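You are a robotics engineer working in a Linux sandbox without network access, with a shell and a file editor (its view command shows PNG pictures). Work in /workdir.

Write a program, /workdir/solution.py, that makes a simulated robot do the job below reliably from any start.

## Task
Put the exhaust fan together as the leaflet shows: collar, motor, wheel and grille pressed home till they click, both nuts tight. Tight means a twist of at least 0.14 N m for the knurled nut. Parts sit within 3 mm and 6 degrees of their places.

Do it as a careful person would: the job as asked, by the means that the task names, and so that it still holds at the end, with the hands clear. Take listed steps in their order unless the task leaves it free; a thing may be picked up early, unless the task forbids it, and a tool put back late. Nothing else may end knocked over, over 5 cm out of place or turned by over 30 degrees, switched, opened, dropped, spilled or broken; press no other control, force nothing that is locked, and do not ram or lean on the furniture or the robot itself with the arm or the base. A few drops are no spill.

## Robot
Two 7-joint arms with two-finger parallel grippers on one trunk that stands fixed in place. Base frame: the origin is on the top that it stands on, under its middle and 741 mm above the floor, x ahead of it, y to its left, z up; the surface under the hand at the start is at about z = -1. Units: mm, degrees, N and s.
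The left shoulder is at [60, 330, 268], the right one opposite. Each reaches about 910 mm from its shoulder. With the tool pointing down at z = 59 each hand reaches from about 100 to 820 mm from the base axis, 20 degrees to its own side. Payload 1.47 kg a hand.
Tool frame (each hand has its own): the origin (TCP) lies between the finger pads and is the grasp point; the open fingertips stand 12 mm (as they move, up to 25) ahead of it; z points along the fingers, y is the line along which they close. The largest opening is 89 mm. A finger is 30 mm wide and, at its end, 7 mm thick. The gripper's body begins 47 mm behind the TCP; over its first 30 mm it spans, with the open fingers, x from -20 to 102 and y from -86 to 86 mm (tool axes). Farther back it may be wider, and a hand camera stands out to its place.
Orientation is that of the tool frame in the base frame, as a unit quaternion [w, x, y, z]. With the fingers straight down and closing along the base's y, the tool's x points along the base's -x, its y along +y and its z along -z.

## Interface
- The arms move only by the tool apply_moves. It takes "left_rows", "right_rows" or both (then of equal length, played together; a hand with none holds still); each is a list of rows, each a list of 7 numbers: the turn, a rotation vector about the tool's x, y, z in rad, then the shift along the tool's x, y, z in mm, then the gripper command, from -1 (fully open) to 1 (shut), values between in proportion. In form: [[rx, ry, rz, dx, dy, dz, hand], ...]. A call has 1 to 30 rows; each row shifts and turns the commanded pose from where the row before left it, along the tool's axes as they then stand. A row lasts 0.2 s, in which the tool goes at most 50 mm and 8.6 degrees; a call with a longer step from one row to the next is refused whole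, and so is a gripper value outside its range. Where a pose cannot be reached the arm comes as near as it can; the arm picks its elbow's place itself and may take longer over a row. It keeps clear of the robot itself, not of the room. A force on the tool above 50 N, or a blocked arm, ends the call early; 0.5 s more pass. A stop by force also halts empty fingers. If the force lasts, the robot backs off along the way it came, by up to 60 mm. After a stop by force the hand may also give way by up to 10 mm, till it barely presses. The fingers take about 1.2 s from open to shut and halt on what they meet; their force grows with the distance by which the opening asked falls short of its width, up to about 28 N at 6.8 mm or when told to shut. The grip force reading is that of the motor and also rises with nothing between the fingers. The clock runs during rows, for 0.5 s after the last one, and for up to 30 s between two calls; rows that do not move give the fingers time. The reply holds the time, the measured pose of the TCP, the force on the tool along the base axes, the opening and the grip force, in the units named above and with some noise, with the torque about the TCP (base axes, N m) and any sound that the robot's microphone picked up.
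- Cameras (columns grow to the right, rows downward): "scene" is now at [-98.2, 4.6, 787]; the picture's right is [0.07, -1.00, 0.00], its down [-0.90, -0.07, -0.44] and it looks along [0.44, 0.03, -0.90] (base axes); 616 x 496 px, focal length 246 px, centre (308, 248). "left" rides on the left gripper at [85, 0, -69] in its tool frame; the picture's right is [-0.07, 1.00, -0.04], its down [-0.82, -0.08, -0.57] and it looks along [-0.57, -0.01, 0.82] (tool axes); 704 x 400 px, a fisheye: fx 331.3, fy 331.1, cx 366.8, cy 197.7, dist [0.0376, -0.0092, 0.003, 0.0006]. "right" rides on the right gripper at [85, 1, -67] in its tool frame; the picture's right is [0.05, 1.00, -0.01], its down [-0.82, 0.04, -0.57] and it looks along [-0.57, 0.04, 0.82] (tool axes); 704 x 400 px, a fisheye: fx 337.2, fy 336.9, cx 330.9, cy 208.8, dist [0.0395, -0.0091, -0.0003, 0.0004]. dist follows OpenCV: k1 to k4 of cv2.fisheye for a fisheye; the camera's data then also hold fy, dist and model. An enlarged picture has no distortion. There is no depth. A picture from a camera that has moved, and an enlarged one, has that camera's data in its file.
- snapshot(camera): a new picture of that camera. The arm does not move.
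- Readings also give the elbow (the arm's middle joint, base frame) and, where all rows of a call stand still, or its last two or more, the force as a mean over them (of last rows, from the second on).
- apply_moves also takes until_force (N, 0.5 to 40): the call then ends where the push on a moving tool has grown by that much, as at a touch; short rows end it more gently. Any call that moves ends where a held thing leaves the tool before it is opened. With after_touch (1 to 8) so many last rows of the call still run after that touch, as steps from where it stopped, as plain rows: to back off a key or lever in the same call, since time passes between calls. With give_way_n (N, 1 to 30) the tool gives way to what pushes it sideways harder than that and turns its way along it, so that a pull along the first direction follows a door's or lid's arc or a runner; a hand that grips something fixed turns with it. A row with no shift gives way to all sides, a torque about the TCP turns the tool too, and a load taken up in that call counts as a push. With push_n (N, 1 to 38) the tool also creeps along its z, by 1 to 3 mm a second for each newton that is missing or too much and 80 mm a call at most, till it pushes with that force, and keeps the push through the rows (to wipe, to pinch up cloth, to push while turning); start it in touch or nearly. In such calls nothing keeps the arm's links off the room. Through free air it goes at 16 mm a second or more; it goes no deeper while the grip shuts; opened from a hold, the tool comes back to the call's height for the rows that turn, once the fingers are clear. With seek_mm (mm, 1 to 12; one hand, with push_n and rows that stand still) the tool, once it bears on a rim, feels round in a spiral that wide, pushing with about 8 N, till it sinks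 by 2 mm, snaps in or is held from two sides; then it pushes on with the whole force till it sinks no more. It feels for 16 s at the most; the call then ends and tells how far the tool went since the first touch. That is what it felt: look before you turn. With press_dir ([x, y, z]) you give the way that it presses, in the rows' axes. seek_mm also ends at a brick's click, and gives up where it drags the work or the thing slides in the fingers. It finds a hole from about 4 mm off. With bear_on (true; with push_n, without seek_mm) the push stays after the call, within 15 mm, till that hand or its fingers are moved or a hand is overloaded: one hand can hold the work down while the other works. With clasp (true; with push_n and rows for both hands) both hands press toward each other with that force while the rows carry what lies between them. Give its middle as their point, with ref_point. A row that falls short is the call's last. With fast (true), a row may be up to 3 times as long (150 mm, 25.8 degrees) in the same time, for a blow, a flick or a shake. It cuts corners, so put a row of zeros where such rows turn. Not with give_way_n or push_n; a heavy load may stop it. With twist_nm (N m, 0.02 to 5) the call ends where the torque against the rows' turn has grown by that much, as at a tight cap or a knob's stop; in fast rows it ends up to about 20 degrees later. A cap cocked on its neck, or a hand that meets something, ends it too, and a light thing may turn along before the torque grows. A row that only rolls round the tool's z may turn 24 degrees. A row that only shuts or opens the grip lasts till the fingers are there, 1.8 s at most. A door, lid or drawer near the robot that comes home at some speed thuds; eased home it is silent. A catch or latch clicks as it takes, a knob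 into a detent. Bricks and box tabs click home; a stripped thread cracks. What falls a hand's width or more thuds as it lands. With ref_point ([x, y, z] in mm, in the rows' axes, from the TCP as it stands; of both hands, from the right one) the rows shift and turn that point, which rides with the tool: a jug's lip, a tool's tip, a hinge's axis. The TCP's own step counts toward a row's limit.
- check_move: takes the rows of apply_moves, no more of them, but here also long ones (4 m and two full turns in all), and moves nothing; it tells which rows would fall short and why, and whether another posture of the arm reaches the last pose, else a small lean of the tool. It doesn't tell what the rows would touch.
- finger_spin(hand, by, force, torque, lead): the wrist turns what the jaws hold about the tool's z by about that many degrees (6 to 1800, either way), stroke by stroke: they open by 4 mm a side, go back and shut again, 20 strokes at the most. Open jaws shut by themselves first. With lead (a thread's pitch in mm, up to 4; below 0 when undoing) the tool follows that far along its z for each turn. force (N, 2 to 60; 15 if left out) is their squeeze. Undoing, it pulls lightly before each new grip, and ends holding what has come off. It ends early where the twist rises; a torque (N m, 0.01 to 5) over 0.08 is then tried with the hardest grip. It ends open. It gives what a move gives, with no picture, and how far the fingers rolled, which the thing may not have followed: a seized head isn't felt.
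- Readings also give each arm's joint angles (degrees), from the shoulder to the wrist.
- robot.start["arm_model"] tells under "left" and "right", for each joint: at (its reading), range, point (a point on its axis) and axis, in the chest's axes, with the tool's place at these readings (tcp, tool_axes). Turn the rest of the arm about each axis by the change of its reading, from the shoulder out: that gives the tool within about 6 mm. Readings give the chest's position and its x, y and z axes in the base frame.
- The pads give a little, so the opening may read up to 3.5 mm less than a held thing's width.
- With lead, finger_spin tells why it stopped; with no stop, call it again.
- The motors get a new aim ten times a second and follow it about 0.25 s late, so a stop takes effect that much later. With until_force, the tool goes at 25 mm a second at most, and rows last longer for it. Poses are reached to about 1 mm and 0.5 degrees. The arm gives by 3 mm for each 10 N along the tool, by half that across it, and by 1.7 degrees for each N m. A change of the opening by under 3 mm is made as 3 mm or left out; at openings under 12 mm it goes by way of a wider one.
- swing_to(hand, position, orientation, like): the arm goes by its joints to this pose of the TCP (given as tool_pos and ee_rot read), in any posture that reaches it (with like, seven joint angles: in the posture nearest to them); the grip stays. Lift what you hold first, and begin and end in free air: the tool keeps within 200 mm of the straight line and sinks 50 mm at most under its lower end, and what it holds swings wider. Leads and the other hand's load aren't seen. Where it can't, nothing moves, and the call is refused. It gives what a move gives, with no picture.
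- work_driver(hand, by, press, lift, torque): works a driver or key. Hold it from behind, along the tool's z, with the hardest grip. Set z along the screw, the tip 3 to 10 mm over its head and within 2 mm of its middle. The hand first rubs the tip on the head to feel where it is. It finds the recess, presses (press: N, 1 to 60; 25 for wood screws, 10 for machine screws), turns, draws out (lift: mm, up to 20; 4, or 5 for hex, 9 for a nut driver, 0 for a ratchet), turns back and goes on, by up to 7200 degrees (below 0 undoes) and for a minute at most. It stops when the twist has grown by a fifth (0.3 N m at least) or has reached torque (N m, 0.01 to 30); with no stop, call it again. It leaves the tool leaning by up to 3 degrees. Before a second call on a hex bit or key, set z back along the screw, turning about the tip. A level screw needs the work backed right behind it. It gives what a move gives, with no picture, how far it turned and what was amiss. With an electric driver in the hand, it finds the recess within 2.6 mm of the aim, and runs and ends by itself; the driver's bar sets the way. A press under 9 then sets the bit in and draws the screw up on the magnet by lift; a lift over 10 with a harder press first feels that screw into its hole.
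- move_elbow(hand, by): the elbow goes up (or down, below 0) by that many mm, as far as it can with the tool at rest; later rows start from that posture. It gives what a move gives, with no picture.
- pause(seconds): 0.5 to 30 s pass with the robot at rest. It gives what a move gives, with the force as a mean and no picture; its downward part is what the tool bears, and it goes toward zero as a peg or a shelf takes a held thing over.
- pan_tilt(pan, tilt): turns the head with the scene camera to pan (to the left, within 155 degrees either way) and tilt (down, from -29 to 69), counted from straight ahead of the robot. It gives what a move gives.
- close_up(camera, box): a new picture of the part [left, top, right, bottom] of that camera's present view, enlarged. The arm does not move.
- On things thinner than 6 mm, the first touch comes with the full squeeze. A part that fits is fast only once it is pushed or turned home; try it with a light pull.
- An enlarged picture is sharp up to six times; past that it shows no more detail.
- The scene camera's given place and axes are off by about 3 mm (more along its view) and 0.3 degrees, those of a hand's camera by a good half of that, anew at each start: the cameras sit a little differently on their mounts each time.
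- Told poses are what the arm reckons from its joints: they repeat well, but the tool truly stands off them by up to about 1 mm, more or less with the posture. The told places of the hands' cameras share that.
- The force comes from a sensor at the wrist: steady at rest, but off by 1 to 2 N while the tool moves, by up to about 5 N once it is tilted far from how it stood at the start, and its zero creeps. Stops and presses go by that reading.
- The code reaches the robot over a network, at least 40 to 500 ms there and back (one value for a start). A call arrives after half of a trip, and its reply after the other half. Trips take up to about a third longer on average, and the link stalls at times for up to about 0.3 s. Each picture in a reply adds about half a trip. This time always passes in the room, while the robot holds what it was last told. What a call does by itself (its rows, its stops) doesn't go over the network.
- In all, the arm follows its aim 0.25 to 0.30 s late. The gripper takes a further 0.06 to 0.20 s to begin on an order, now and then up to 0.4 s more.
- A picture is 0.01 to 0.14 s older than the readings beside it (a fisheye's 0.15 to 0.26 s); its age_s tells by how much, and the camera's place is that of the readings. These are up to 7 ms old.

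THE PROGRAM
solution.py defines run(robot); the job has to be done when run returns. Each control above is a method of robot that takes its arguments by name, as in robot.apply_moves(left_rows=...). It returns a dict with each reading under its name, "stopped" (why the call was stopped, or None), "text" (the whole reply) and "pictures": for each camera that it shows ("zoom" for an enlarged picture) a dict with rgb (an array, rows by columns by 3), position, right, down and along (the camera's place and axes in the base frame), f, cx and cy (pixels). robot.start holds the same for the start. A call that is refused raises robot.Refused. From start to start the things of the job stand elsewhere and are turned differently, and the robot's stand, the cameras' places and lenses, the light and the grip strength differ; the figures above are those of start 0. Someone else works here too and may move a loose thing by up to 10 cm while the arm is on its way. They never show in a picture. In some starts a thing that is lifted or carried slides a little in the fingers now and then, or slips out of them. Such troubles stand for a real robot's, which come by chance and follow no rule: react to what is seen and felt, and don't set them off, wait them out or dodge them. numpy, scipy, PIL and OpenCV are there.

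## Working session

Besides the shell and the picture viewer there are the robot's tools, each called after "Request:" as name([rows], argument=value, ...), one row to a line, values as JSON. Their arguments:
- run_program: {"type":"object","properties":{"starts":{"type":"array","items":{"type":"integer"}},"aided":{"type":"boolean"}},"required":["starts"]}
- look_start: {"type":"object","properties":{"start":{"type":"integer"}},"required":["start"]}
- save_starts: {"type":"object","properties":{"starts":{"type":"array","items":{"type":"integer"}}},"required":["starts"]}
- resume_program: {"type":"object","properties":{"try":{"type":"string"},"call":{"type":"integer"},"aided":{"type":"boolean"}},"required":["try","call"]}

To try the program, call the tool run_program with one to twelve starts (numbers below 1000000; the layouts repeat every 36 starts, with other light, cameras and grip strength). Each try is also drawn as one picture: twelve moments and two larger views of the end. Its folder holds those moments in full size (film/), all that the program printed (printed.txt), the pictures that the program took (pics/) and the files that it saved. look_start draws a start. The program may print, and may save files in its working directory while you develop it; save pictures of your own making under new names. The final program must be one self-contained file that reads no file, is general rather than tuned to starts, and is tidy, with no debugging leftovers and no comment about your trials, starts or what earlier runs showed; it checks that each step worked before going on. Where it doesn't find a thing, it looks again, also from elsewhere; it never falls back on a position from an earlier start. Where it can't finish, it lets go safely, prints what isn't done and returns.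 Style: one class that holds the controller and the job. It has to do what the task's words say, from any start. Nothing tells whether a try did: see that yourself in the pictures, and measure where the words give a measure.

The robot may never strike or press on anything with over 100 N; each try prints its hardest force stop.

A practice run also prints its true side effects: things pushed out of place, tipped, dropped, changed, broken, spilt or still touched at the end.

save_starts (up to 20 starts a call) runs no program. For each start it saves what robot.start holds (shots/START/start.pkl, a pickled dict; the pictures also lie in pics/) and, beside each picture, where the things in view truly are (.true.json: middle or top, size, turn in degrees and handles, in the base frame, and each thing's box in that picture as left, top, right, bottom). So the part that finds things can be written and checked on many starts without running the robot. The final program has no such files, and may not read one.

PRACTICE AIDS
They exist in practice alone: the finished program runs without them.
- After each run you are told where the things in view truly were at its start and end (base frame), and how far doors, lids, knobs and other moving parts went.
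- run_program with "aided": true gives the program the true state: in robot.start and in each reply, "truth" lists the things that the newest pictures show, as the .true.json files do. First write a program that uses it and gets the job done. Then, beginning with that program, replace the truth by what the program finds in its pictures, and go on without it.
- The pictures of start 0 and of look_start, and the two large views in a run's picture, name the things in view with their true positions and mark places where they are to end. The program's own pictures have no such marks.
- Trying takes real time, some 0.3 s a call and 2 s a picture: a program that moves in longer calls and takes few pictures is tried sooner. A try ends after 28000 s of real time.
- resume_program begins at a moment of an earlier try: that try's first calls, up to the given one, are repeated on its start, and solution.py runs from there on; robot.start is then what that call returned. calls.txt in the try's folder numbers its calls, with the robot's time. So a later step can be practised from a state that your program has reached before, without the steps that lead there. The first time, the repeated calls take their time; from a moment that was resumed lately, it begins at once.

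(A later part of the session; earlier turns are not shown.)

Request:
run_program(starts=[96,97,98,99,100,101,102,103,104,105,106,107])

```text
start 96: the program ran to its end; ended at 948 s after 407 calls; force stops 0; side effects: none; picture: runs/040_start96/film.png
truly, at the start (base frame, mm): fan housing middle [211.0, -56.0, 49.0], turned -78.0 degrees; damper flap middle [369.0, -441.0, 48.0], turned -111.0 degrees; inlet plate middle [538.0, -408.0, 7.0], turned 9.0 degrees; duct collar middle [69.0, 150.0, 30.0], turned -55.0 degrees; fan motor middle [390.0, -70.0, 24.0], turned -58.0 degrees; blower wheel middle [435.0, -198.0, 19.0], turned 93.0 degrees; knurled nut middle [225.0, -288.0, 4.0], turned 25.0 degrees; knurled nut middle [467.0, -104.0, 4.0], turned -122.0 degrees; fan grille middle [356.0, 289.0, 24.0], turned 81.0 degrees; slotted block middle [369.0, -443.0, 14.0], turned -111.0 degrees; leaflet middle [688.0, -17.0, 128.0], turned -84.0 degrees
truly, at the end (base frame, mm): fan housing middle [212.0, -56.0, 49.0], turned -78.0 degrees; damper flap middle [236.0, -167.0, 55.0], turned -78.0 degrees; inlet plate middle [212.0, -52.0, 102.0], turned 102.0 degrees; duct collar middle [238.0, -179.0, 49.0], turned -78.0 degrees; fan motor middle [211.0, -52.0, 28.0], turned -151.0 degrees; blower wheel middle [211.0, -52.0, 57.0], turned 149.0 degrees; knurled nut middle [194.0, 25.0, 101.0], turned 116.0 degrees; knurled nut middle [228.0, -129.0, 101.0], turned -165.0 degrees; fan grille middle [211.0, -53.0, 113.0], turned 12.0 degrees
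The fan is assembled.

start 97: the program ran to its end; ended at 1152 s after 445 calls; force stops 0; side effects: none; picture: runs/040_start97/film.png
truly, at the start (base frame, mm): fan housing middle [281.0, -48.0, 50.0], turned -87.0 degrees; damper flap middle [271.0, -465.0, 48.0], turned -96.0 degrees; inlet plate middle [479.0, -426.0, 8.0], turned -18.0 degrees; duct collar middle [393.0, -235.0, 30.0], turned 51.0 degrees; fan motor middle [94.0, -148.0, 24.0], turned 147.0 degrees; blower wheel middle [197.0, 214.0, 19.0], turned 2.0 degrees; knurled nut middle [477.0, -127.0, 5.0], turned 73.0 degrees; knurled nut middle [147.0, -279.0, 5.0], turned 58.0 degrees; fan grille middle [378.0, 254.0, 24.0], turned -98.0 degrees; slotted block middle [271.0, -466.0, 14.0], turned -96.0 degrees; leaflet middle [659.0, -53.0, 129.0], turned -87.0 degrees
truly, at the end (base frame, mm): fan housing middle [279.0, -47.0, 50.0], turned -87.0 degrees; damper flap middle [284.0, -160.0, 56.0], turned 93.0 degrees; inlet plate middle [278.0, -43.0, 103.0], turned -87.0 degrees; duct collar middle [285.0, -173.0, 50.0], turned -87.0 degrees; fan motor middle [279.0, -43.0, 29.0], turned 90.0 degrees; blower wheel middle [279.0, -43.0, 58.0], turned 20.0 degrees; knurled nut middle [282.0, -122.0, 102.0], turned 62.0 degrees; knurled nut middle [275.0, 36.0, 102.0], turned 161.0 degrees; fan grille middle [279.0, -43.0, 114.0], turned -177.0 degrees
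Trying again, as the left arm was stopped on its way.
Trying again, as the fingers did not get to the nut 2.
Trying again, as the nut 2 slipped out of the fingers.
The fan is assembled.

start 98: the program ran to its end; ended at 1138 s after 421 calls; force stops 0; side effects: none; picture: runs/040_start98/film.png
truly, at the start (base frame, mm): fan housing middle [412.0, -60.0, 47.0], turned -79.0 degrees; damper flap middle [185.0, -433.0, 46.0], turned -102.0 degrees; inlet plate middle [460.0, -367.0, 5.0], turned 80.0 degrees; duct collar middle [175.0, 189.0, 28.0], turned 25.0 degrees; fan motor middle [235.0, 64.0, 22.0], turned 98.0 degrees; blower wheel middle [274.0, -305.0, 17.0], turned 87.0 degrees; knurled nut middle [-4.0, -176.0, 2.0], turned 173.0 degrees; knurled nut middle [246.0, -119.0, 2.0], turned 120.0 degrees; fan grille middle [399.0, 203.0, 22.0], turned -80.0 degrees; slotted block middle [185.0, -434.0, 12.0], turned -102.0 degrees; leaflet middle [670.0, -32.0, 126.0], turned -86.0 degrees
truly, at the end (base frame, mm): fan housing middle [413.0, -59.0, 47.0], turned -79.0 degrees; damper flap middle [434.0, -170.0, 53.0], turned -79.0 degrees; inlet plate middle [413.0, -54.0, 100.0], turned 101.0 degrees; duct collar middle [436.0, -182.0, 47.0], turned -79.0 degrees; fan motor middle [412.0, -55.0, 26.0], turned 151.0 degrees; blower wheel middle [412.0, -55.0, 55.0], turned 98.0 degrees; knurled nut middle [398.0, 23.0, 99.0], turned -135.0 degrees; fan grille middle [412.0, -55.0, 111.0], turned -169.0 degrees
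Trying again, as the motor was not between the fingers.
Trying again, as the nut 2 slipped out of the fingers.
The fan is assembled.

start 99: the program ran to its end; ended at 1273 s after 480 calls; force stops 0; side effects: none; picture: runs/040_start99/film.png
truly, at the start (base frame, mm): fan housing middle [401.0, 145.0, 52.0], turned 14.0 degrees; damper flap middle [207.0, -312.0, 50.0], turned -86.0 degrees; inlet plate middle [466.0, -293.0, 10.0], turned 107.0 degrees; duct collar middle [118.0, -192.0, 32.0], turned 163.0 degrees; fan motor middle [106.0, 175.0, 26.0], turned -129.0 degrees; blower wheel middle [249.0, 482.0, 21.0], turned -135.0 degrees; knurled nut middle [264.0, -164.0, 7.0], turned -129.0 degrees; knurled nut middle [206.0, 71.0, 7.0], turned -33.0 degrees; fan grille middle [510.0, 458.0, 26.0], turned -4.0 degrees; leaflet middle [693.0, 70.0, 131.0], turned -90.0 degrees; slotted block middle [207.0, -313.0, 16.0], turned -86.0 degrees
truly, at the end (base frame, mm): fan housing middle [354.0, 130.0, 52.0], turned 14.0 degrees; damper flap middle [464.0, 159.0, 57.0], turned -166.0 degrees; inlet plate middle [351.0, 129.0, 105.0], turned -166.0 degrees; duct collar middle [476.0, 161.0, 51.0], turned 14.0 degrees; fan motor middle [350.0, 129.0, 30.0], turned 94.0 degrees; blower wheel middle [350.0, 129.0, 59.0], turned 104.0 degrees; knurled nut middle [427.0, 149.0, 104.0], turned -76.0 degrees; knurled nut middle [273.0, 110.0, 104.0], turned -150.0 degrees; fan grille middle [350.0, 129.0, 116.0], turned -76.0 degrees
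Trying again, as the collar slipped out of the fingers.
Trying again, as the flap slipped out of the fingers.
The fan is assembled.

start 100: the program ran to its end; ended at 988 s after 433 calls; force stops 1, the hardest at 50 N; side effects: none; picture: runs/040_start100/film.png
truly, at the start (base frame, mm): fan housing middle [308.0, 39.0, 46.0], turned -101.0 degrees; damper flap middle [179.0, -393.0, 44.0], turned -103.0 degrees; inlet plate middle [456.0, -399.0, 4.0], turned 13.0 degrees; duct collar middle [304.0, 404.0, 26.0], turned -48.0 degrees; fan motor middle [115.0, 114.0, 20.0], turned -60.0 degrees; blower wheel middle [493.0, -62.0, 15.0], turned 74.0 degrees; knurled nut middle [18.0, -100.0, 1.0], turned -149.0 degrees; knurled nut middle [236.0, -104.0, 1.0], turned 117.0 degrees; fan grille middle [550.0, 334.0, 20.0], turned -98.0 degrees; leaflet middle [672.0, -38.0, 125.0], turned -94.0 degrees; slotted block middle [179.0, -394.0, 10.0], turned -103.0 degrees
truly, at the end (base frame, mm): fan housing middle [308.0, 39.0, 46.0], turned -101.0 degrees; damper flap middle [287.0, -71.0, 51.0], turned -100.0 degrees; inlet plate middle [309.0, 43.0, 99.0], turned 79.0 degrees; duct collar middle [285.0, -84.0, 45.0], turned -100.0 degrees; fan motor middle [309.0, 43.0, 24.0], turned -27.0 degrees; blower wheel middle [309.0, 43.0, 53.0], turned 80.0 degrees; knurled nut middle [323.0, 121.0, 98.0], turned -71.0 degrees; knurled nut middle [294.0, -34.0, 98.0], turned -139.0 degrees; fan grille middle [309.0, 43.0, 109.0], turned -100.0 degrees
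Trying again, as the wheel is no longer where it was.
The fan is assembled.

start 101: the program ran to its end; ended at 961 s after 388 calls; force stops 0; side effects: none; picture: runs/040_start101/film.png
truly, at the start (base frame, mm): fan housing middle [540.0, 9.0, 46.0], turned -85.0 degrees; damper flap middle [128.0, 112.0, 45.0], turned -155.0 degrees; inlet plate middle [287.0, -119.0, 4.0], turned 178.0 degrees; duct collar middle [447.0, 294.0, 27.0], turned -76.0 degrees; fan motor middle [581.0, 250.0, 21.0], turned 76.0 degrees; blower wheel middle [813.0, 274.0, 16.0], turned 124.0 degrees; knurled nut middle [258.0, 84.0, 1.0], turned 27.0 degrees; knurled nut middle [372.0, 235.0, 1.0], turned -122.0 degrees; fan grille middle [811.0, -23.0, 21.0], turned 93.0 degrees; leaflet middle [574.0, -325.0, 125.0], turned -177.0 degrees; slotted block middle [127.0, 112.0, 11.0], turned -155.0 degrees
truly, at the end (base frame, mm): fan housing middle [540.0, 9.0, 46.0], turned -86.0 degrees; damper flap middle [548.0, -104.0, 52.0], turned -86.0 degrees; inlet plate middle [540.0, 13.0, 99.0], turned -86.0 degrees; duct collar middle [548.0, -116.0, 46.0], turned -86.0 degrees; fan motor middle [540.0, 14.0, 25.0], turned 5.0 degrees; blower wheel middle [540.0, 14.0, 54.0], turned 67.0 degrees; knurled nut middle [545.0, -65.0, 98.0], turned -39.0 degrees; knurled nut middle [534.0, 93.0, 98.0], turned -131.0 degrees; fan grille middle [540.0, 14.0, 110.0], turned 94.0 degrees
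The fan is assembled.

start 102: the program ran to its end; ended at 991 s after 433 calls; force stops 0; side effects: none; picture: runs/040_start102/film.png
truly, at the start (base frame, mm): fan housing middle [389.0, 53.0, 50.0], turned -118.0 degrees; damper flap middle [229.0, -201.0, 49.0], turned -51.0 degrees; inlet plate middle [477.0, -253.0, 8.0], turned 152.0 degrees; duct collar middle [323.0, 512.0, 31.0], turned -146.0 degrees; fan motor middle [283.0, 316.0, 25.0], turned -87.0 degrees; blower wheel middle [47.0, -161.0, 20.0], turned 14.0 degrees; knurled nut middle [123.0, -63.0, 5.0], turned -26.0 degrees; knurled nut middle [200.0, 87.0, 5.0], turned 131.0 degrees; fan grille middle [463.0, 330.0, 25.0], turned 174.0 degrees; slotted block middle [230.0, -202.0, 15.0], turned -51.0 degrees; green wall tile middle [458.0, 892.0, 77.0], turned -95.0 degrees; green wall tile middle [458.0, 891.0, 69.0], turned -94.0 degrees; leaflet middle [695.0, 79.0, 129.0], turned -93.0 degrees; green wall tile middle [458.0, 892.0, 61.0], turned -94.0 degrees
truly, at the end (base frame, mm): fan housing middle [390.0, 53.0, 50.0], turned -118.0 degrees; damper flap middle [337.0, -48.0, 56.0], turned -118.0 degrees; inlet plate middle [392.0, 56.0, 103.0], turned 62.0 degrees; duct collar middle [331.0, -58.0, 50.0], turned -118.0 degrees; fan motor middle [392.0, 56.0, 29.0], turned 16.0 degrees; knurled nut middle [429.0, 126.0, 102.0], turned 33.0 degrees; fan grille middle [392.0, 56.0, 114.0], turned 152.0 degrees
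Trying again, as the motor was not between the fingers.
The fan is assembled.

start 103: the program ran to its end; ended at 1082 s after 430 calls; force stops 0; side effects: none; picture: runs/040_start103/film.png
truly, at the start (base frame, mm): fan housing middle [540.0, -25.0, 51.0], turned -164.0 degrees; damper flap middle [183.0, 185.0, 49.0], turned -178.0 degrees; inlet plate middle [182.0, -97.0, 9.0], turned -110.0 degrees; duct collar middle [288.0, 88.0, 31.0], turned 102.0 degrees; fan motor middle [686.0, 201.0, 25.0], turned 131.0 degrees; blower wheel middle [819.0, 166.0, 20.0], turned -166.0 degrees; knurled nut middle [606.0, 228.0, 6.0], turned -136.0 degrees; knurled nut middle [262.0, 253.0, 6.0], turned 133.0 degrees; fan grille middle [911.0, -163.0, 25.0], turned -91.0 degrees; leaflet middle [533.0, -346.0, 130.0], turned 177.0 degrees; slotted block middle [181.0, 185.0, 15.0], turned -178.0 degrees
truly, at the end (base frame, mm): fan housing middle [539.0, -24.0, 51.0], turned -164.0 degrees; damper flap middle [431.0, -55.0, 56.0], turned -164.0 degrees; inlet plate middle [544.0, -23.0, 104.0], turned -164.0 degrees; duct collar middle [419.0, -59.0, 50.0], turned -164.0 degrees; fan motor middle [543.0, -23.0, 29.0], turned 165.0 degrees; blower wheel middle [543.0, -23.0, 58.0], turned -164.0 degrees; knurled nut middle [619.0, -2.0, 103.0], turned -149.0 degrees; knurled nut middle [467.0, -45.0, 103.0], turned 115.0 degrees; fan grille middle [543.0, -23.0, 114.0], turned 16.0 degrees
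Trying again, as the collar slipped out of the fingers.
Trying again, as the motor slipped out of the fingers.
Trying again, as the motor slipped out of the fingers.
The fan is assembled.

start 104: the program ran to its end; ended at 1041 s after 415 calls; force stops 0; side effects: none; picture: runs/040_start104/film.png
truly, at the start (base frame, mm): fan housing middle [369.0, 127.0, 44.0], turned -93.0 degrees; damper flap middle [190.0, -275.0, 43.0], turned -122.0 degrees; inlet plate middle [412.0, -167.0, 2.0], turned -94.0 degrees; duct collar middle [149.0, 500.0, 25.0], turned 147.0 degrees; fan motor middle [104.0, 202.0, 19.0], turned -132.0 degrees; blower wheel middle [187.0, -73.0, 14.0], turned 1.0 degrees; knurled nut middle [226.0, 374.0, -1.0], turned -30.0 degrees; knurled nut middle [207.0, 193.0, -1.0], turned -102.0 degrees; fan grille middle [453.0, 490.0, 19.0], turned -159.0 degrees; leaflet middle [649.0, 79.0, 123.0], turned -97.0 degrees
truly, at the end (base frame, mm): fan housing middle [368.0, 128.0, 44.0], turned -93.0 degrees; damper flap middle [363.0, 15.0, 50.0], turned -93.0 degrees; inlet plate middle [369.0, 131.0, 97.0], turned -93.0 degrees; duct collar middle [362.0, 2.0, 44.0], turned -93.0 degrees; fan motor middle [368.0, 132.0, 23.0], turned -156.0 degrees; blower wheel middle [368.0, 132.0, 52.0], turned 44.0 degrees; knurled nut middle [372.0, 211.0, 96.0], turned -46.0 degrees; knurled nut middle [365.0, 53.0, 96.0], turned 85.0 degrees; fan grille middle [368.0, 132.0, 108.0], turned 177.0 degrees
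Trying again, as the motor slipped out of the fingers.
Trying again, as the nut 2 was not between the fingers.
The fan is assembled.

start 105: the program ran to its end; ended at 1037 s after 439 calls; force stops 0; side effects: none; picture: runs/040_start105/film.png
truly, at the start (base frame, mm): fan housing middle [278.0, 209.0, 53.0], turned -4.0 degrees; damper flap middle [281.0, -247.0, 52.0], turned -104.0 degrees; inlet plate middle [477.0, -228.0, 11.0], turned 118.0 degrees; duct collar middle [127.0, -39.0, 34.0], turned -85.0 degrees; fan motor middle [474.0, 172.0, 28.0], turned -55.0 degrees; blower wheel middle [100.0, 522.0, 23.0], turned 143.0 degrees; knurled nut middle [499.0, 102.0, 8.0], turned 137.0 degrees; knurled nut middle [26.0, 239.0, 8.0], turned 168.0 degrees; fan grille middle [405.0, 496.0, 28.0], turned -83.0 degrees; slotted block middle [280.0, -248.0, 18.0], turned -104.0 degrees; leaflet middle [657.0, 173.0, 132.0], turned -89.0 degrees
truly, at the end (base frame, mm): fan housing middle [279.0, 213.0, 53.0], turned -6.0 degrees; damper flap middle [392.0, 201.0, 59.0], turned -6.0 degrees; inlet plate middle [276.0, 214.0, 106.0], turned 174.0 degrees; duct collar middle [404.0, 201.0, 53.0], turned -6.0 degrees; fan motor middle [275.0, 213.0, 32.0], turned -46.0 degrees; blower wheel middle [275.0, 213.0, 61.0], turned -28.0 degrees; knurled nut middle [354.0, 206.0, 105.0], turned -109.0 degrees; knurled nut middle [197.0, 221.0, 105.0], turned -72.0 degrees; fan grille middle [275.0, 213.0, 117.0], turned 174.0 degrees
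Trying again, as the collar was not between the fingers.
The fan is assembled.

start 106: the program ran to its end; ended at 957 s after 411 calls; force stops 0; side effects: none; picture: runs/040_start106/film.png
truly, at the start (base frame, mm): fan housing middle [525.0, 120.0, 45.0], turned -126.0 degrees; damper flap middle [102.0, 146.0, 44.0], turned -175.0 degrees; inlet plate middle [256.0, -14.0, 3.0], turned -11.0 degrees; duct collar middle [852.0, 50.0, 26.0], turned 77.0 degrees; fan motor middle [598.0, -139.0, 20.0], turned -17.0 degrees; blower wheel middle [469.0, -119.0, 15.0], turned -34.0 degrees; knurled nut middle [310.0, 140.0, 0.0], turned -137.0 degrees; knurled nut middle [110.0, -105.0, 0.0], turned 38.0 degrees; fan grille middle [822.0, -171.0, 20.0], turned -119.0 degrees; leaflet middle [437.0, -370.0, 125.0], turned 175.0 degrees; slotted block middle [101.0, 146.0, 10.0], turned -175.0 degrees
truly, at the end (base frame, mm): fan housing middle [525.0, 120.0, 45.0], turned -126.0 degrees; damper flap middle [460.0, 29.0, 51.0], turned -125.0 degrees; inlet plate middle [528.0, 124.0, 98.0], turned 54.0 degrees; duct collar middle [452.0, 19.0, 45.0], turned -126.0 degrees; fan motor middle [527.0, 124.0, 24.0], turned 66.0 degrees; blower wheel middle [527.0, 124.0, 53.0], turned -25.0 degrees; knurled nut middle [481.0, 60.0, 97.0], turned -121.0 degrees; knurled nut middle [574.0, 188.0, 97.0], turned 25.0 degrees; fan grille middle [527.0, 124.0, 109.0], turned -126.0 degrees
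Trying again, as the motor slipped out of the fingers.
The fan is assembled.

start 107: the program ran to its end; ended at 1230 s after 458 calls; force stops 0; side effects: none; picture: runs/040_start107/film.png
truly, at the start (base frame, mm): fan housing middle [522.0, -102.0, 47.0], turned -103.0 degrees; damper flap middle [233.0, 100.0, 45.0], turned -172.0 degrees; inlet plate middle [190.0, -175.0, 5.0], turned -1.0 degrees; duct collar middle [460.0, 200.0, 27.0], turned -35.0 degrees; fan motor middle [691.0, 1.0, 21.0], turned -52.0 degrees; blower wheel middle [813.0, 166.0, 16.0], turned -109.0 degrees; knurled nut middle [370.0, 100.0, 2.0], turned 29.0 degrees; knurled nut middle [247.0, 223.0, 2.0], turned -149.0 degrees; fan grille middle [876.0, -103.0, 21.0], turned -166.0 degrees; leaflet middle [538.0, -362.0, 126.0], turned 180.0 degrees; slotted block middle [232.0, 100.0, 11.0], turned -172.0 degrees
truly, at the end (base frame, mm): fan housing middle [532.0, -57.0, 47.0], turned -103.0 degrees; damper flap middle [507.0, -168.0, 52.0], turned 77.0 degrees; inlet plate middle [534.0, -53.0, 100.0], turned 77.0 degrees; duct collar middle [504.0, -179.0, 46.0], turned -103.0 degrees; fan motor middle [533.0, -53.0, 25.0], turned 31.0 degrees; blower wheel middle [533.0, -53.0, 54.0], turned -107.0 degrees; knurled nut middle [551.0, 24.0, 99.0], turned 11.0 degrees; knurled nut middle [516.0, -130.0, 99.0], turned 133.0 degrees; fan grille middle [533.0, -53.0, 110.0], turned 167.0 degrees
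Trying again, as the plate was not between the fingers.
The fan is assembled.
```

```bash
cd /workdir; for s in 98 102; do ./lg 040_start$s 150 | grep "REL"; done; echo ---100; ./lg 040_start100 260 | grep -v "search\|cpu" | grep -n -i -B8 -A12 "force above\|50 N\|stopped" | cut -c1-260 | head -70; echo ---97;  ./lg 040_start97 300 | grep -v "search\|cpu" | grep -B5 -A2 "TROUBLE"
```

```text
 REL collar 1.2 [ 0.32 0.37 0.42 0.29 -0.54 0.15]
 REL flap 1.0 [ 0.36 -0.17 0.96 -0.13 0. -0.03]
 REL motor 0.8 [ 1.04 0.26 3.26 0.07 0.09 -0. ]
 REL wheel 0.3 [-0.2 0.18 -0.06 0.07 -0.06 0. ]
 REL plate 0.6 [ 0.57 -0.86 0.56 -0.2 0.04 -0.03]
 REL nut 1 0 [-0.02 0.35 -0.85 -0.11 -0.02 0. ]
 REL nut 2 0.8 [-0.29 -0.1 0.82 0.02 -0.07 -0. ]
 REL grille -0.1 [ 1.61 -0.08 0.28 -0.04 -0.19 -0.59]
 REL collar 0.6 [-0.1 0.19 0.39 0.3 -0.11 0.15]
 REL flap 0 [-0.08 -0.14 -0.41 -0.17 -0.1 0.06]
 REL motor 0.6 [1.07 0.08 3.24 0.1 0.12 0. ]
 REL wheel 0.0 [-0.29 0.3 -0.1 0.12 0.1 0. ]
 REL plate 0.0 [ 0.16 0.04 0.03 -0.01 0.07 0.1 ]
 REL nut 1 0 [ 0.06 0.11 -0.05 0. 0. 0. ]
 REL nut 2 0.2 [ 0.02 -0.03 0.19 -0.05 0.07 0. ]
 REL grille -0.1 [-1.31 -0.11 0.44 0.13 0.15 -0.42]
---100
19- measure housing 0.78/0.65 [308.04 43.73 -7.19] d [-0.05 -0.19 -0.1 -0. -0.03 0.03] o010_housing.jpg
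20- measure collar 0.74/0.85 [290.71 -50.07 -2.28] d [-0.17 0.17 0.8 0.31 0.21 -0.15] o011_collar.jpg
21- measure housing 0.78/0.66 [308.04 43.79 -7.09] d [-0.07 -0.01 0.1 -0. -0. 0.01] o012_housing.jpg
22-90 207.2 apply r [287.4,-68.3,99.4] F[-0.8,-0.8,1.7] w0.0/21.6 uf5 TOUCH
23-91 209.2 apply r [287.5,-68.0,99.2] F[-1.8,-1.83,7.26] w0.0/21.0 {'push_n': 8, 'give_way_n': 2}
24-92 211.0 apply r [287.4,-68.1,99.2] F[-2.06,-2.42,12.19] w0.0/21.1 {'push_n': 13, 'give_way_n': 2}
25-93 212.8 apply r [287.4,-68.2,99.0] F[-2.43,-2.25,17.31] w0.0/20.8 {'push_n': 18, 'give_way_n': 2}
26-94 214.6 apply r [286.6,-69.0,98.2] F[-2.42,-2.19,22.55] w0.0/21.4 {'push_n': 24, 'give_way_n': 2}
27:95 215.5 apply r [286.4,-68.8,98.2] F[0.01,-4.19,28.76] w0.0/0.1 {'push_n': 30, 'give_way_n': 2} heard: snap the force on the tool passed its limit at 50 N (the readings are from after the stop)
28- measure housing 0.79/0.66 [307.94 43.73 -7.15] d [ 0.08 -0.09 -0.06 -0. -0.01 -0.03] o013_housing.jpg
29- measure collar 0.66/0.89 [290.23 -49.96 -4.06] d [-0.27 -0.05 -0.02 0.19 -0.05 0.06] o014_collar.jpg
30- REL collar 0.6 [-0.35 0.09 0.66 0.19 -0.04 0.09]
31-== state 100 flap_0
32- PLAN flap right 7.6 (5, np.int64(0)) 6.4 False
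33- measure flap 0.72/0.80 [ 179.67 -392.91 0.85] d [ 0.6 -0.04 -0. -0. 0. 0.89] o015_flap.jpg
34- load flap 0.78/0.94 [286.34 -72.36 112.06] d [-0.41 -0.04 -0.24 -0.15 0.29 -0.04] o016_flap.jpg
35- measure housing 0.69/0.68 [308.17 43.34 -7.34] d [ 0.34 0.3 -0.19 0.01 -0.01 -0.06] o017_housing.jpg
36- load flap 0.80/0.94 [285.89 -72.38 87.38] d [-0.03 0.05 0.12 0.12 0.11 -0.09] o018_flap.jpg
37-124 253.1 apply r [290.2,-72.7,120.7] F[-0.2,-0.5,0.8] w8.1/28.6 {'until_force': 3.5}
38- left [ 0.59 0.04 12.09 0.1 0.04 0.25]
39- measure housing 0.72/0.63 [307.99 43.23 -7.5 ] d [ 0.15 -0.15 -0.16 0.02 -0.01 0.03] o019_housing.jpg
--
102-296 488.3 apply l [293.8,-34.3,124.2] F[-1.19,1.47,6.56] w22.3/27.6 {'push_n': 8, 'give_way_n': 2}
103- left [ 0.25 0.16 5.47 0.1 -0.32 -0.11]
104- measure housing 0.70/0.86 [308.15 44.45 -6.92] d [-0.37 -0.08 0.09 -0.02 0.05 -0. ] o049_housing.jpg
105- measure nut 1 0.86/1.00 [293.4 -33.5 94.97] d [-0.55 -0.15 -0.31 0.03 0.33 0.1 ] o050_nut1.jpg
106- measure housing 0.71/0.85 [308. 44.34 -6.99] d [ 0.14 -0.12 -0.07 -0.02 0.03 -0.01] o051_housing.jpg
107-308 552.1 finge l [293.7,-34.4,123.8] F[-0.17,0.57,0.22] w34.5/0.1 {'by': 720, 'lead': 1.0, 'torque': 0.22} fingers rolled: 720.0 strokes: 6
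108-310 604.6 finge l [293.7,-34.2,118.7] F[-0.19,0.63,0.05] w34.5/0.0 {'by': 720, 'lead': 1.0, 'torque': 0.22} fingers rolled: 720.0 strokes: 6
109-312 656.9 finge l [293.6,-34.7,117.8] F[-0.26,0.04,0.17] w34.5/0.2 {'by': 720, 'lead': 1.0, 'torque': 0.22} fingers rolled: 720.0 strokes: 6
110:314 670.0 finge l [293.8,-33.4,118.7] F[-0.15,0.0,0.31] w34.5/0.0 {'by': 720, 'lead': 1.0, 'torque': 0.22} fingers rolled: 1.0 strokes: 2 stopped: the twist at the wrist rose to the torque asked for
111- measure housing 0.67/0.85 [308.59 44.79 -6.83] d [-0.56 0.5 0.16 -0.01 0.02 0.12] o052_housing.jpg
112- measure nut 1 0.84/0.81 [293.98 -33.37 89.56] d [ 0.08 0.59 -5.41 -0.02 0.05 0.12] o053_nut1.jpg
113- REL nut 1 0 [ 0.05 -0.16 -0.29 0.09 -0.05 0. ]
114-== state 320 nut 2_0
115- PLAN nut 2 left 23 (11, np.int64(8)) 5.3 False
116- measure nut 2 0.83/1.00 [ 18.12 -99.86 -6.84] d [-2.7 -0.45 -0. -0. -0. 0.01] o054_nut2.jpg
117- load nut 2 0.77/0.81 [323.69 121.88 130.14] d [ 0.02 -0.01 -0.28 -0.01 -0.45 0. ] o055_nut2.jpg
118- measure housing 0.65/0.56 [308.58 44.32 -7.48] d [ 0.47 0.07 -0.64 -0.02 -0. -0.02] o056_housing.jpg
119- load nut 2 0.76/0.81 [323.85 121.11 114.08] d [ 0. 0.01 -0.06 -0.01 -0.07 -0. ] o057_nut2.jpg
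120-348 720.0 apply l [323.3,121.7,131.2] F[-0.7,0.1,0.5] w22.3/27.9 {'until_force': 3.5} TOUCH
121-349 721.8 apply l [322.9,121.9,130.7] F[-2.35,1.11,6.89] w22.3/27.9 {'push_n': 8, 'give_way_n': 2}
122- left [-0.7 0.22 8.46 0.01 0.11 0.01]
--
128-360 735.5 apply l [321.2,122.2,128.0] F[-0.4,-0.1,0.7] w22.3/28.0 {'until_force': 3.5} TOUCH
129-361 737.2 apply l [321.1,122.2,127.9] F[-1.88,1.0,7.21] w22.3/27.6 {'push_n': 8, 'give_way_n': 2}
130- left [ 1.1 1.19 5.45 0.01 -0.03 0.01]
131- measure housing 0.71/0.56 [307.95 44.5 -7.52] d [-0.06 -0.65 -0.05 -0.01 -0.01 0.25] o060_housing.jpg
132- measure nut 2 0.84/1.00 [322.51 121.52 95.82] d [-0.03 -0.41 0.52 -0.06 0.09 0.24] o061_nut2.jpg
133- measure housing 0.75/0.54 [308.1 44.76 -7.64] d [-0.28 0.11 -0.12 -0. 0. 0.06] o062_housing.jpg
134-373 801.2 finge l [323.1,121.3,122.1] F[-0.58,-0.08,-0.17] w34.5/0.0 {'by': 720, 'lead': 1.0, 'torque': 0.22} fingers rolled: 720.0 strokes: 6
135-375 851.4 finge l [323.1,121.3,121.0] F[-0.38,0.03,-0.25] w34.5/0.1 {'by': 720, 'lead': 1.0, 'torque': 0.22} fingers rolled: 720.0 strokes: 6
136:377 910.5 finge l [323.2,120.9,118.5] F[-0.64,-0.02,-0.21] w34.5/0.0 {'by': 720, 'lead': 1.0, 'torque': 0.22} fingers rolled: 673.0 strokes: 7 stopped: the twist at the wrist rose to the torque asked for
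137- measure housing 0.75/0.55 [307.99 44.47 -7.81] d [ 0.31 -0.05 -0.17 0. 0.01 -0.06] o063_housing.jpg
138- measure nut 2 0.85/1.00 [322.46 121.5 89.55] d [-0.01 0.06 -6.27 -0. -0.01 -0.01] o064_nut2.jpg
139- REL nut 2 0.0 [ 0.26 0.41 0.04 -0.06 0.07 0. ]
140-== state 383 grille_0
141- PLAN grille left 36 (3, np.int64(0)) 0.6 False
142- measure grille 0.89/0.90 [549.42 334.77 -7.56] d [ 6.42 4.2 0.18 0.05 -0.2 0.28] o065_grille.jpg
143- load grille 0.92/0.73 [309.51 42.7 131.75] d [-1.31 0.69 0.42 0.61 -0.07 0.11] o066_grille.jpg
144- load grille 0.92/0.74 [308.57 44.57 102.91] d [ 0.15 -0.28 -0.15 -0.05 -0.01 0.02] o067_grille.jpg
145-408 949.4 apply l [307.4,43.7,147.7] F[-0.8,0.0,-2.0] w35.1/28.0 {'until_force': 3.5} TOUCH
146-409 951.2 apply l [307.5,43.2,147.5] F[-2.21,1.9,5.65] w35.1/28.3 {'push_n': 8, 'give_way_n': 2}
147- left [-0.5 0.59 1.33 0.09 0.27 0.28]
148- measure housing 0.69/0.24 [306.48 44.27 -6.98] d [ 0.47 -1.46 0.82 0. -0.01 0.31] o068_housing.jpg
---97
 PLAN nut 2 left 23 (10, np.int64(8)) 6.2 False
 RAISED in swing_to swing_to was refused: it found no way there; nothing moved 750.4 [511.4 44.7 364.8] None
 RAISED in swing_to swing_to was refused: it found no way there; nothing moved 753.0 [ 383. -163.7 238. ] None
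 RAISED in swing_to swing_to was refused: it found no way there; nothing moved 754.8 [ 278.7 -236.4 170.2] None
305 758.4 apply l [161.5,-277.1,103.1] F[-0.6,-0.4,0.5] w37.6/0.0 left hand out of reach, approached as far as the arm can: row 8 (row 8: the arm would meet the robot's body; short by 11.0 mm and 0.0 degrees)
 TROUBLE the left arm was stopped on its way
== state 306 nut 2_1
 PLAN nut 2 right 23 (10, np.int64(8)) 7.8 False
--
 RAISED in swing_to swing_to was refused: it found no way there; nothing moved 775.5 [ 352.7 -317. 337.7] None
 RAISED in swing_to swing_to was refused: it found no way there; nothing moved 777.6 [ 270.3 -275.7 213.8] None
317 780.6 apply r [157.6,-277.0,102.3] F[0.6,-0.2,0.1] w20.4/0.0 right hand out of reach, approached as far as the arm can: row 9 (row 9: the arm would meet the robot's body; short by 5.0 mm and 0.0 degrees)
 measure nut 2 0.87/1.00 [ 148.06 -279.14 -2.82] d [ 2.63 0.59 -0. 0. 0. -0. ] o051_nut2.jpg
321 785.3 apply r [157.9,-277.0,102.4] F[0.4,-0.2,0.1] w36.4/0.1 uf6 right hand out of reach, approached as far as the arm can: row 1 (row 1: the arm would meet the robot's body; short by 20.0 mm and 0.0 degrees)
 TROUBLE the fingers did not get to the nut 2
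== state 322 nut 2_2
 PLAN nut 2 left 23 (15, np.int64(7)) 8.6 False
 measure nut 2 0.84/1.00 [ 147.65 -278.86 -2.82] d [-0.41 0.27 -0. -0. -0. -0.01] o052_nut2.jpg
 RAISED in apply_moves the nut 2 slipped out of the fingers 813.1 [ 200.1 -278.2 69.6] the held thing left the tool; the commanded pose is now the measured one
 TROUBLE the nut 2 slipped out of the fingers
== state 337 nut 2_3
 PLAN nut 2 left 23 (14, np.int64(7)) 5.9 False
```

```bash
cd /workdir && grep -o "passed its limit at [0-9]* N" runs/0[34]*/log.txt | sort | uniq -c; grep -h "heard: snap" runs/0[34]*/log.txt | grep -o "'push_n': [0-9]*" | sort | uniq -c; cat runs/03[1-9]*/printed.txt runs/04*/printed.txt | sed -E 's/nut [12]/nut/; s/(left|right) arm/arm/' | grep "^Trying\|^Stopped" | sort | uniq -c | sort -rn | head -50
```

```text
      1 runs/040_start100/log.txt:passed its limit at 50 N
     16 'push_n': 13
     39 'push_n': 18
    104 'push_n': 24
     80 'push_n': 30
     12 'push_n': 34
      2 'push_n': 8
     23 Trying again, as there is no free way for the arm.
     12 Trying again, as no hand reaches the place.
     11 Trying again, as the arm was stopped on its way.
      8 Trying again, as the collar is no longer where it was.
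      7 Trying again, as the plate slipped out of the fingers.
      7 Trying again, as the plate lay where no hand could get at it.
      7 Trying again, as the motor slipped out of the fingers.
      6 Trying again, as the motor was not between the fingers.
      6 Trying again, as the collar slipped out of the fingers.
      5 Trying again, as the nut was not between the fingers.
      5 Trying again, as the nut slipped out of the fingers.
      5 Trying again, as the flap is no longer where it was.
      3 Trying again, as the plate was not between the fingers.
      3 Trying again, as the flap slipped out of the fingers.
      3 Trying again, as the fingers did not get to the collar.
      3 Trying again, as the collar was not between the fingers.
      2 Trying again, as the wheel was not between the fingers.
      2 Trying again, as the wheel slipped out of the fingers.
      2 Trying again, as the plate is no longer where it was.
      2 Trying again, as the grille was not between the fingers.
      2 Trying again, as the flap was not found.
      2 Trying again, as the flap lay where no hand could get at it.
      2 Trying again, as the flap cannot be fitted as it is held.
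      2 Trying again, as the fingers did not get to the nut.
      2 Stopped, as the wheel could not be fitted. Not done: wheel, plate, nut, nut 2, grille.
      2 Stopped, as the plate could not be fitted. Not done: plate, nut, nut 2, grille.
      2 Stopped, as the nut could not be fitted. Not done: nut 2, grille.
      2 Stopped, as the flap could not be fitted. Not done: flap, motor, wheel, plate, nut, nut 2, grille.
      1 Trying again, as the wheel is no longer where it was.
      1 Trying again, as the wheel did not go into its guide.
      1 Trying again, as the nut lies another way round.
      1 Trying again, as the nut lay where no hand could get at it.
      1 Trying again, as the nut did not come tight.
      1 Trying again, as the grille slipped out of the fingers.
      1 Trying again, as the grille lay where no hand could get at it.
      1 Trying again, as the flap was not between the fingers.
      1 Trying again, as the flap is not in its guide.
      1 Trying again, as the flap is not in hand.
      1 Trying again, as the fingers did not get to the motor.
      1 Stopped, as the motor could not be fitted. Not done: motor, wheel, plate, nut, nut 2, grille.
```

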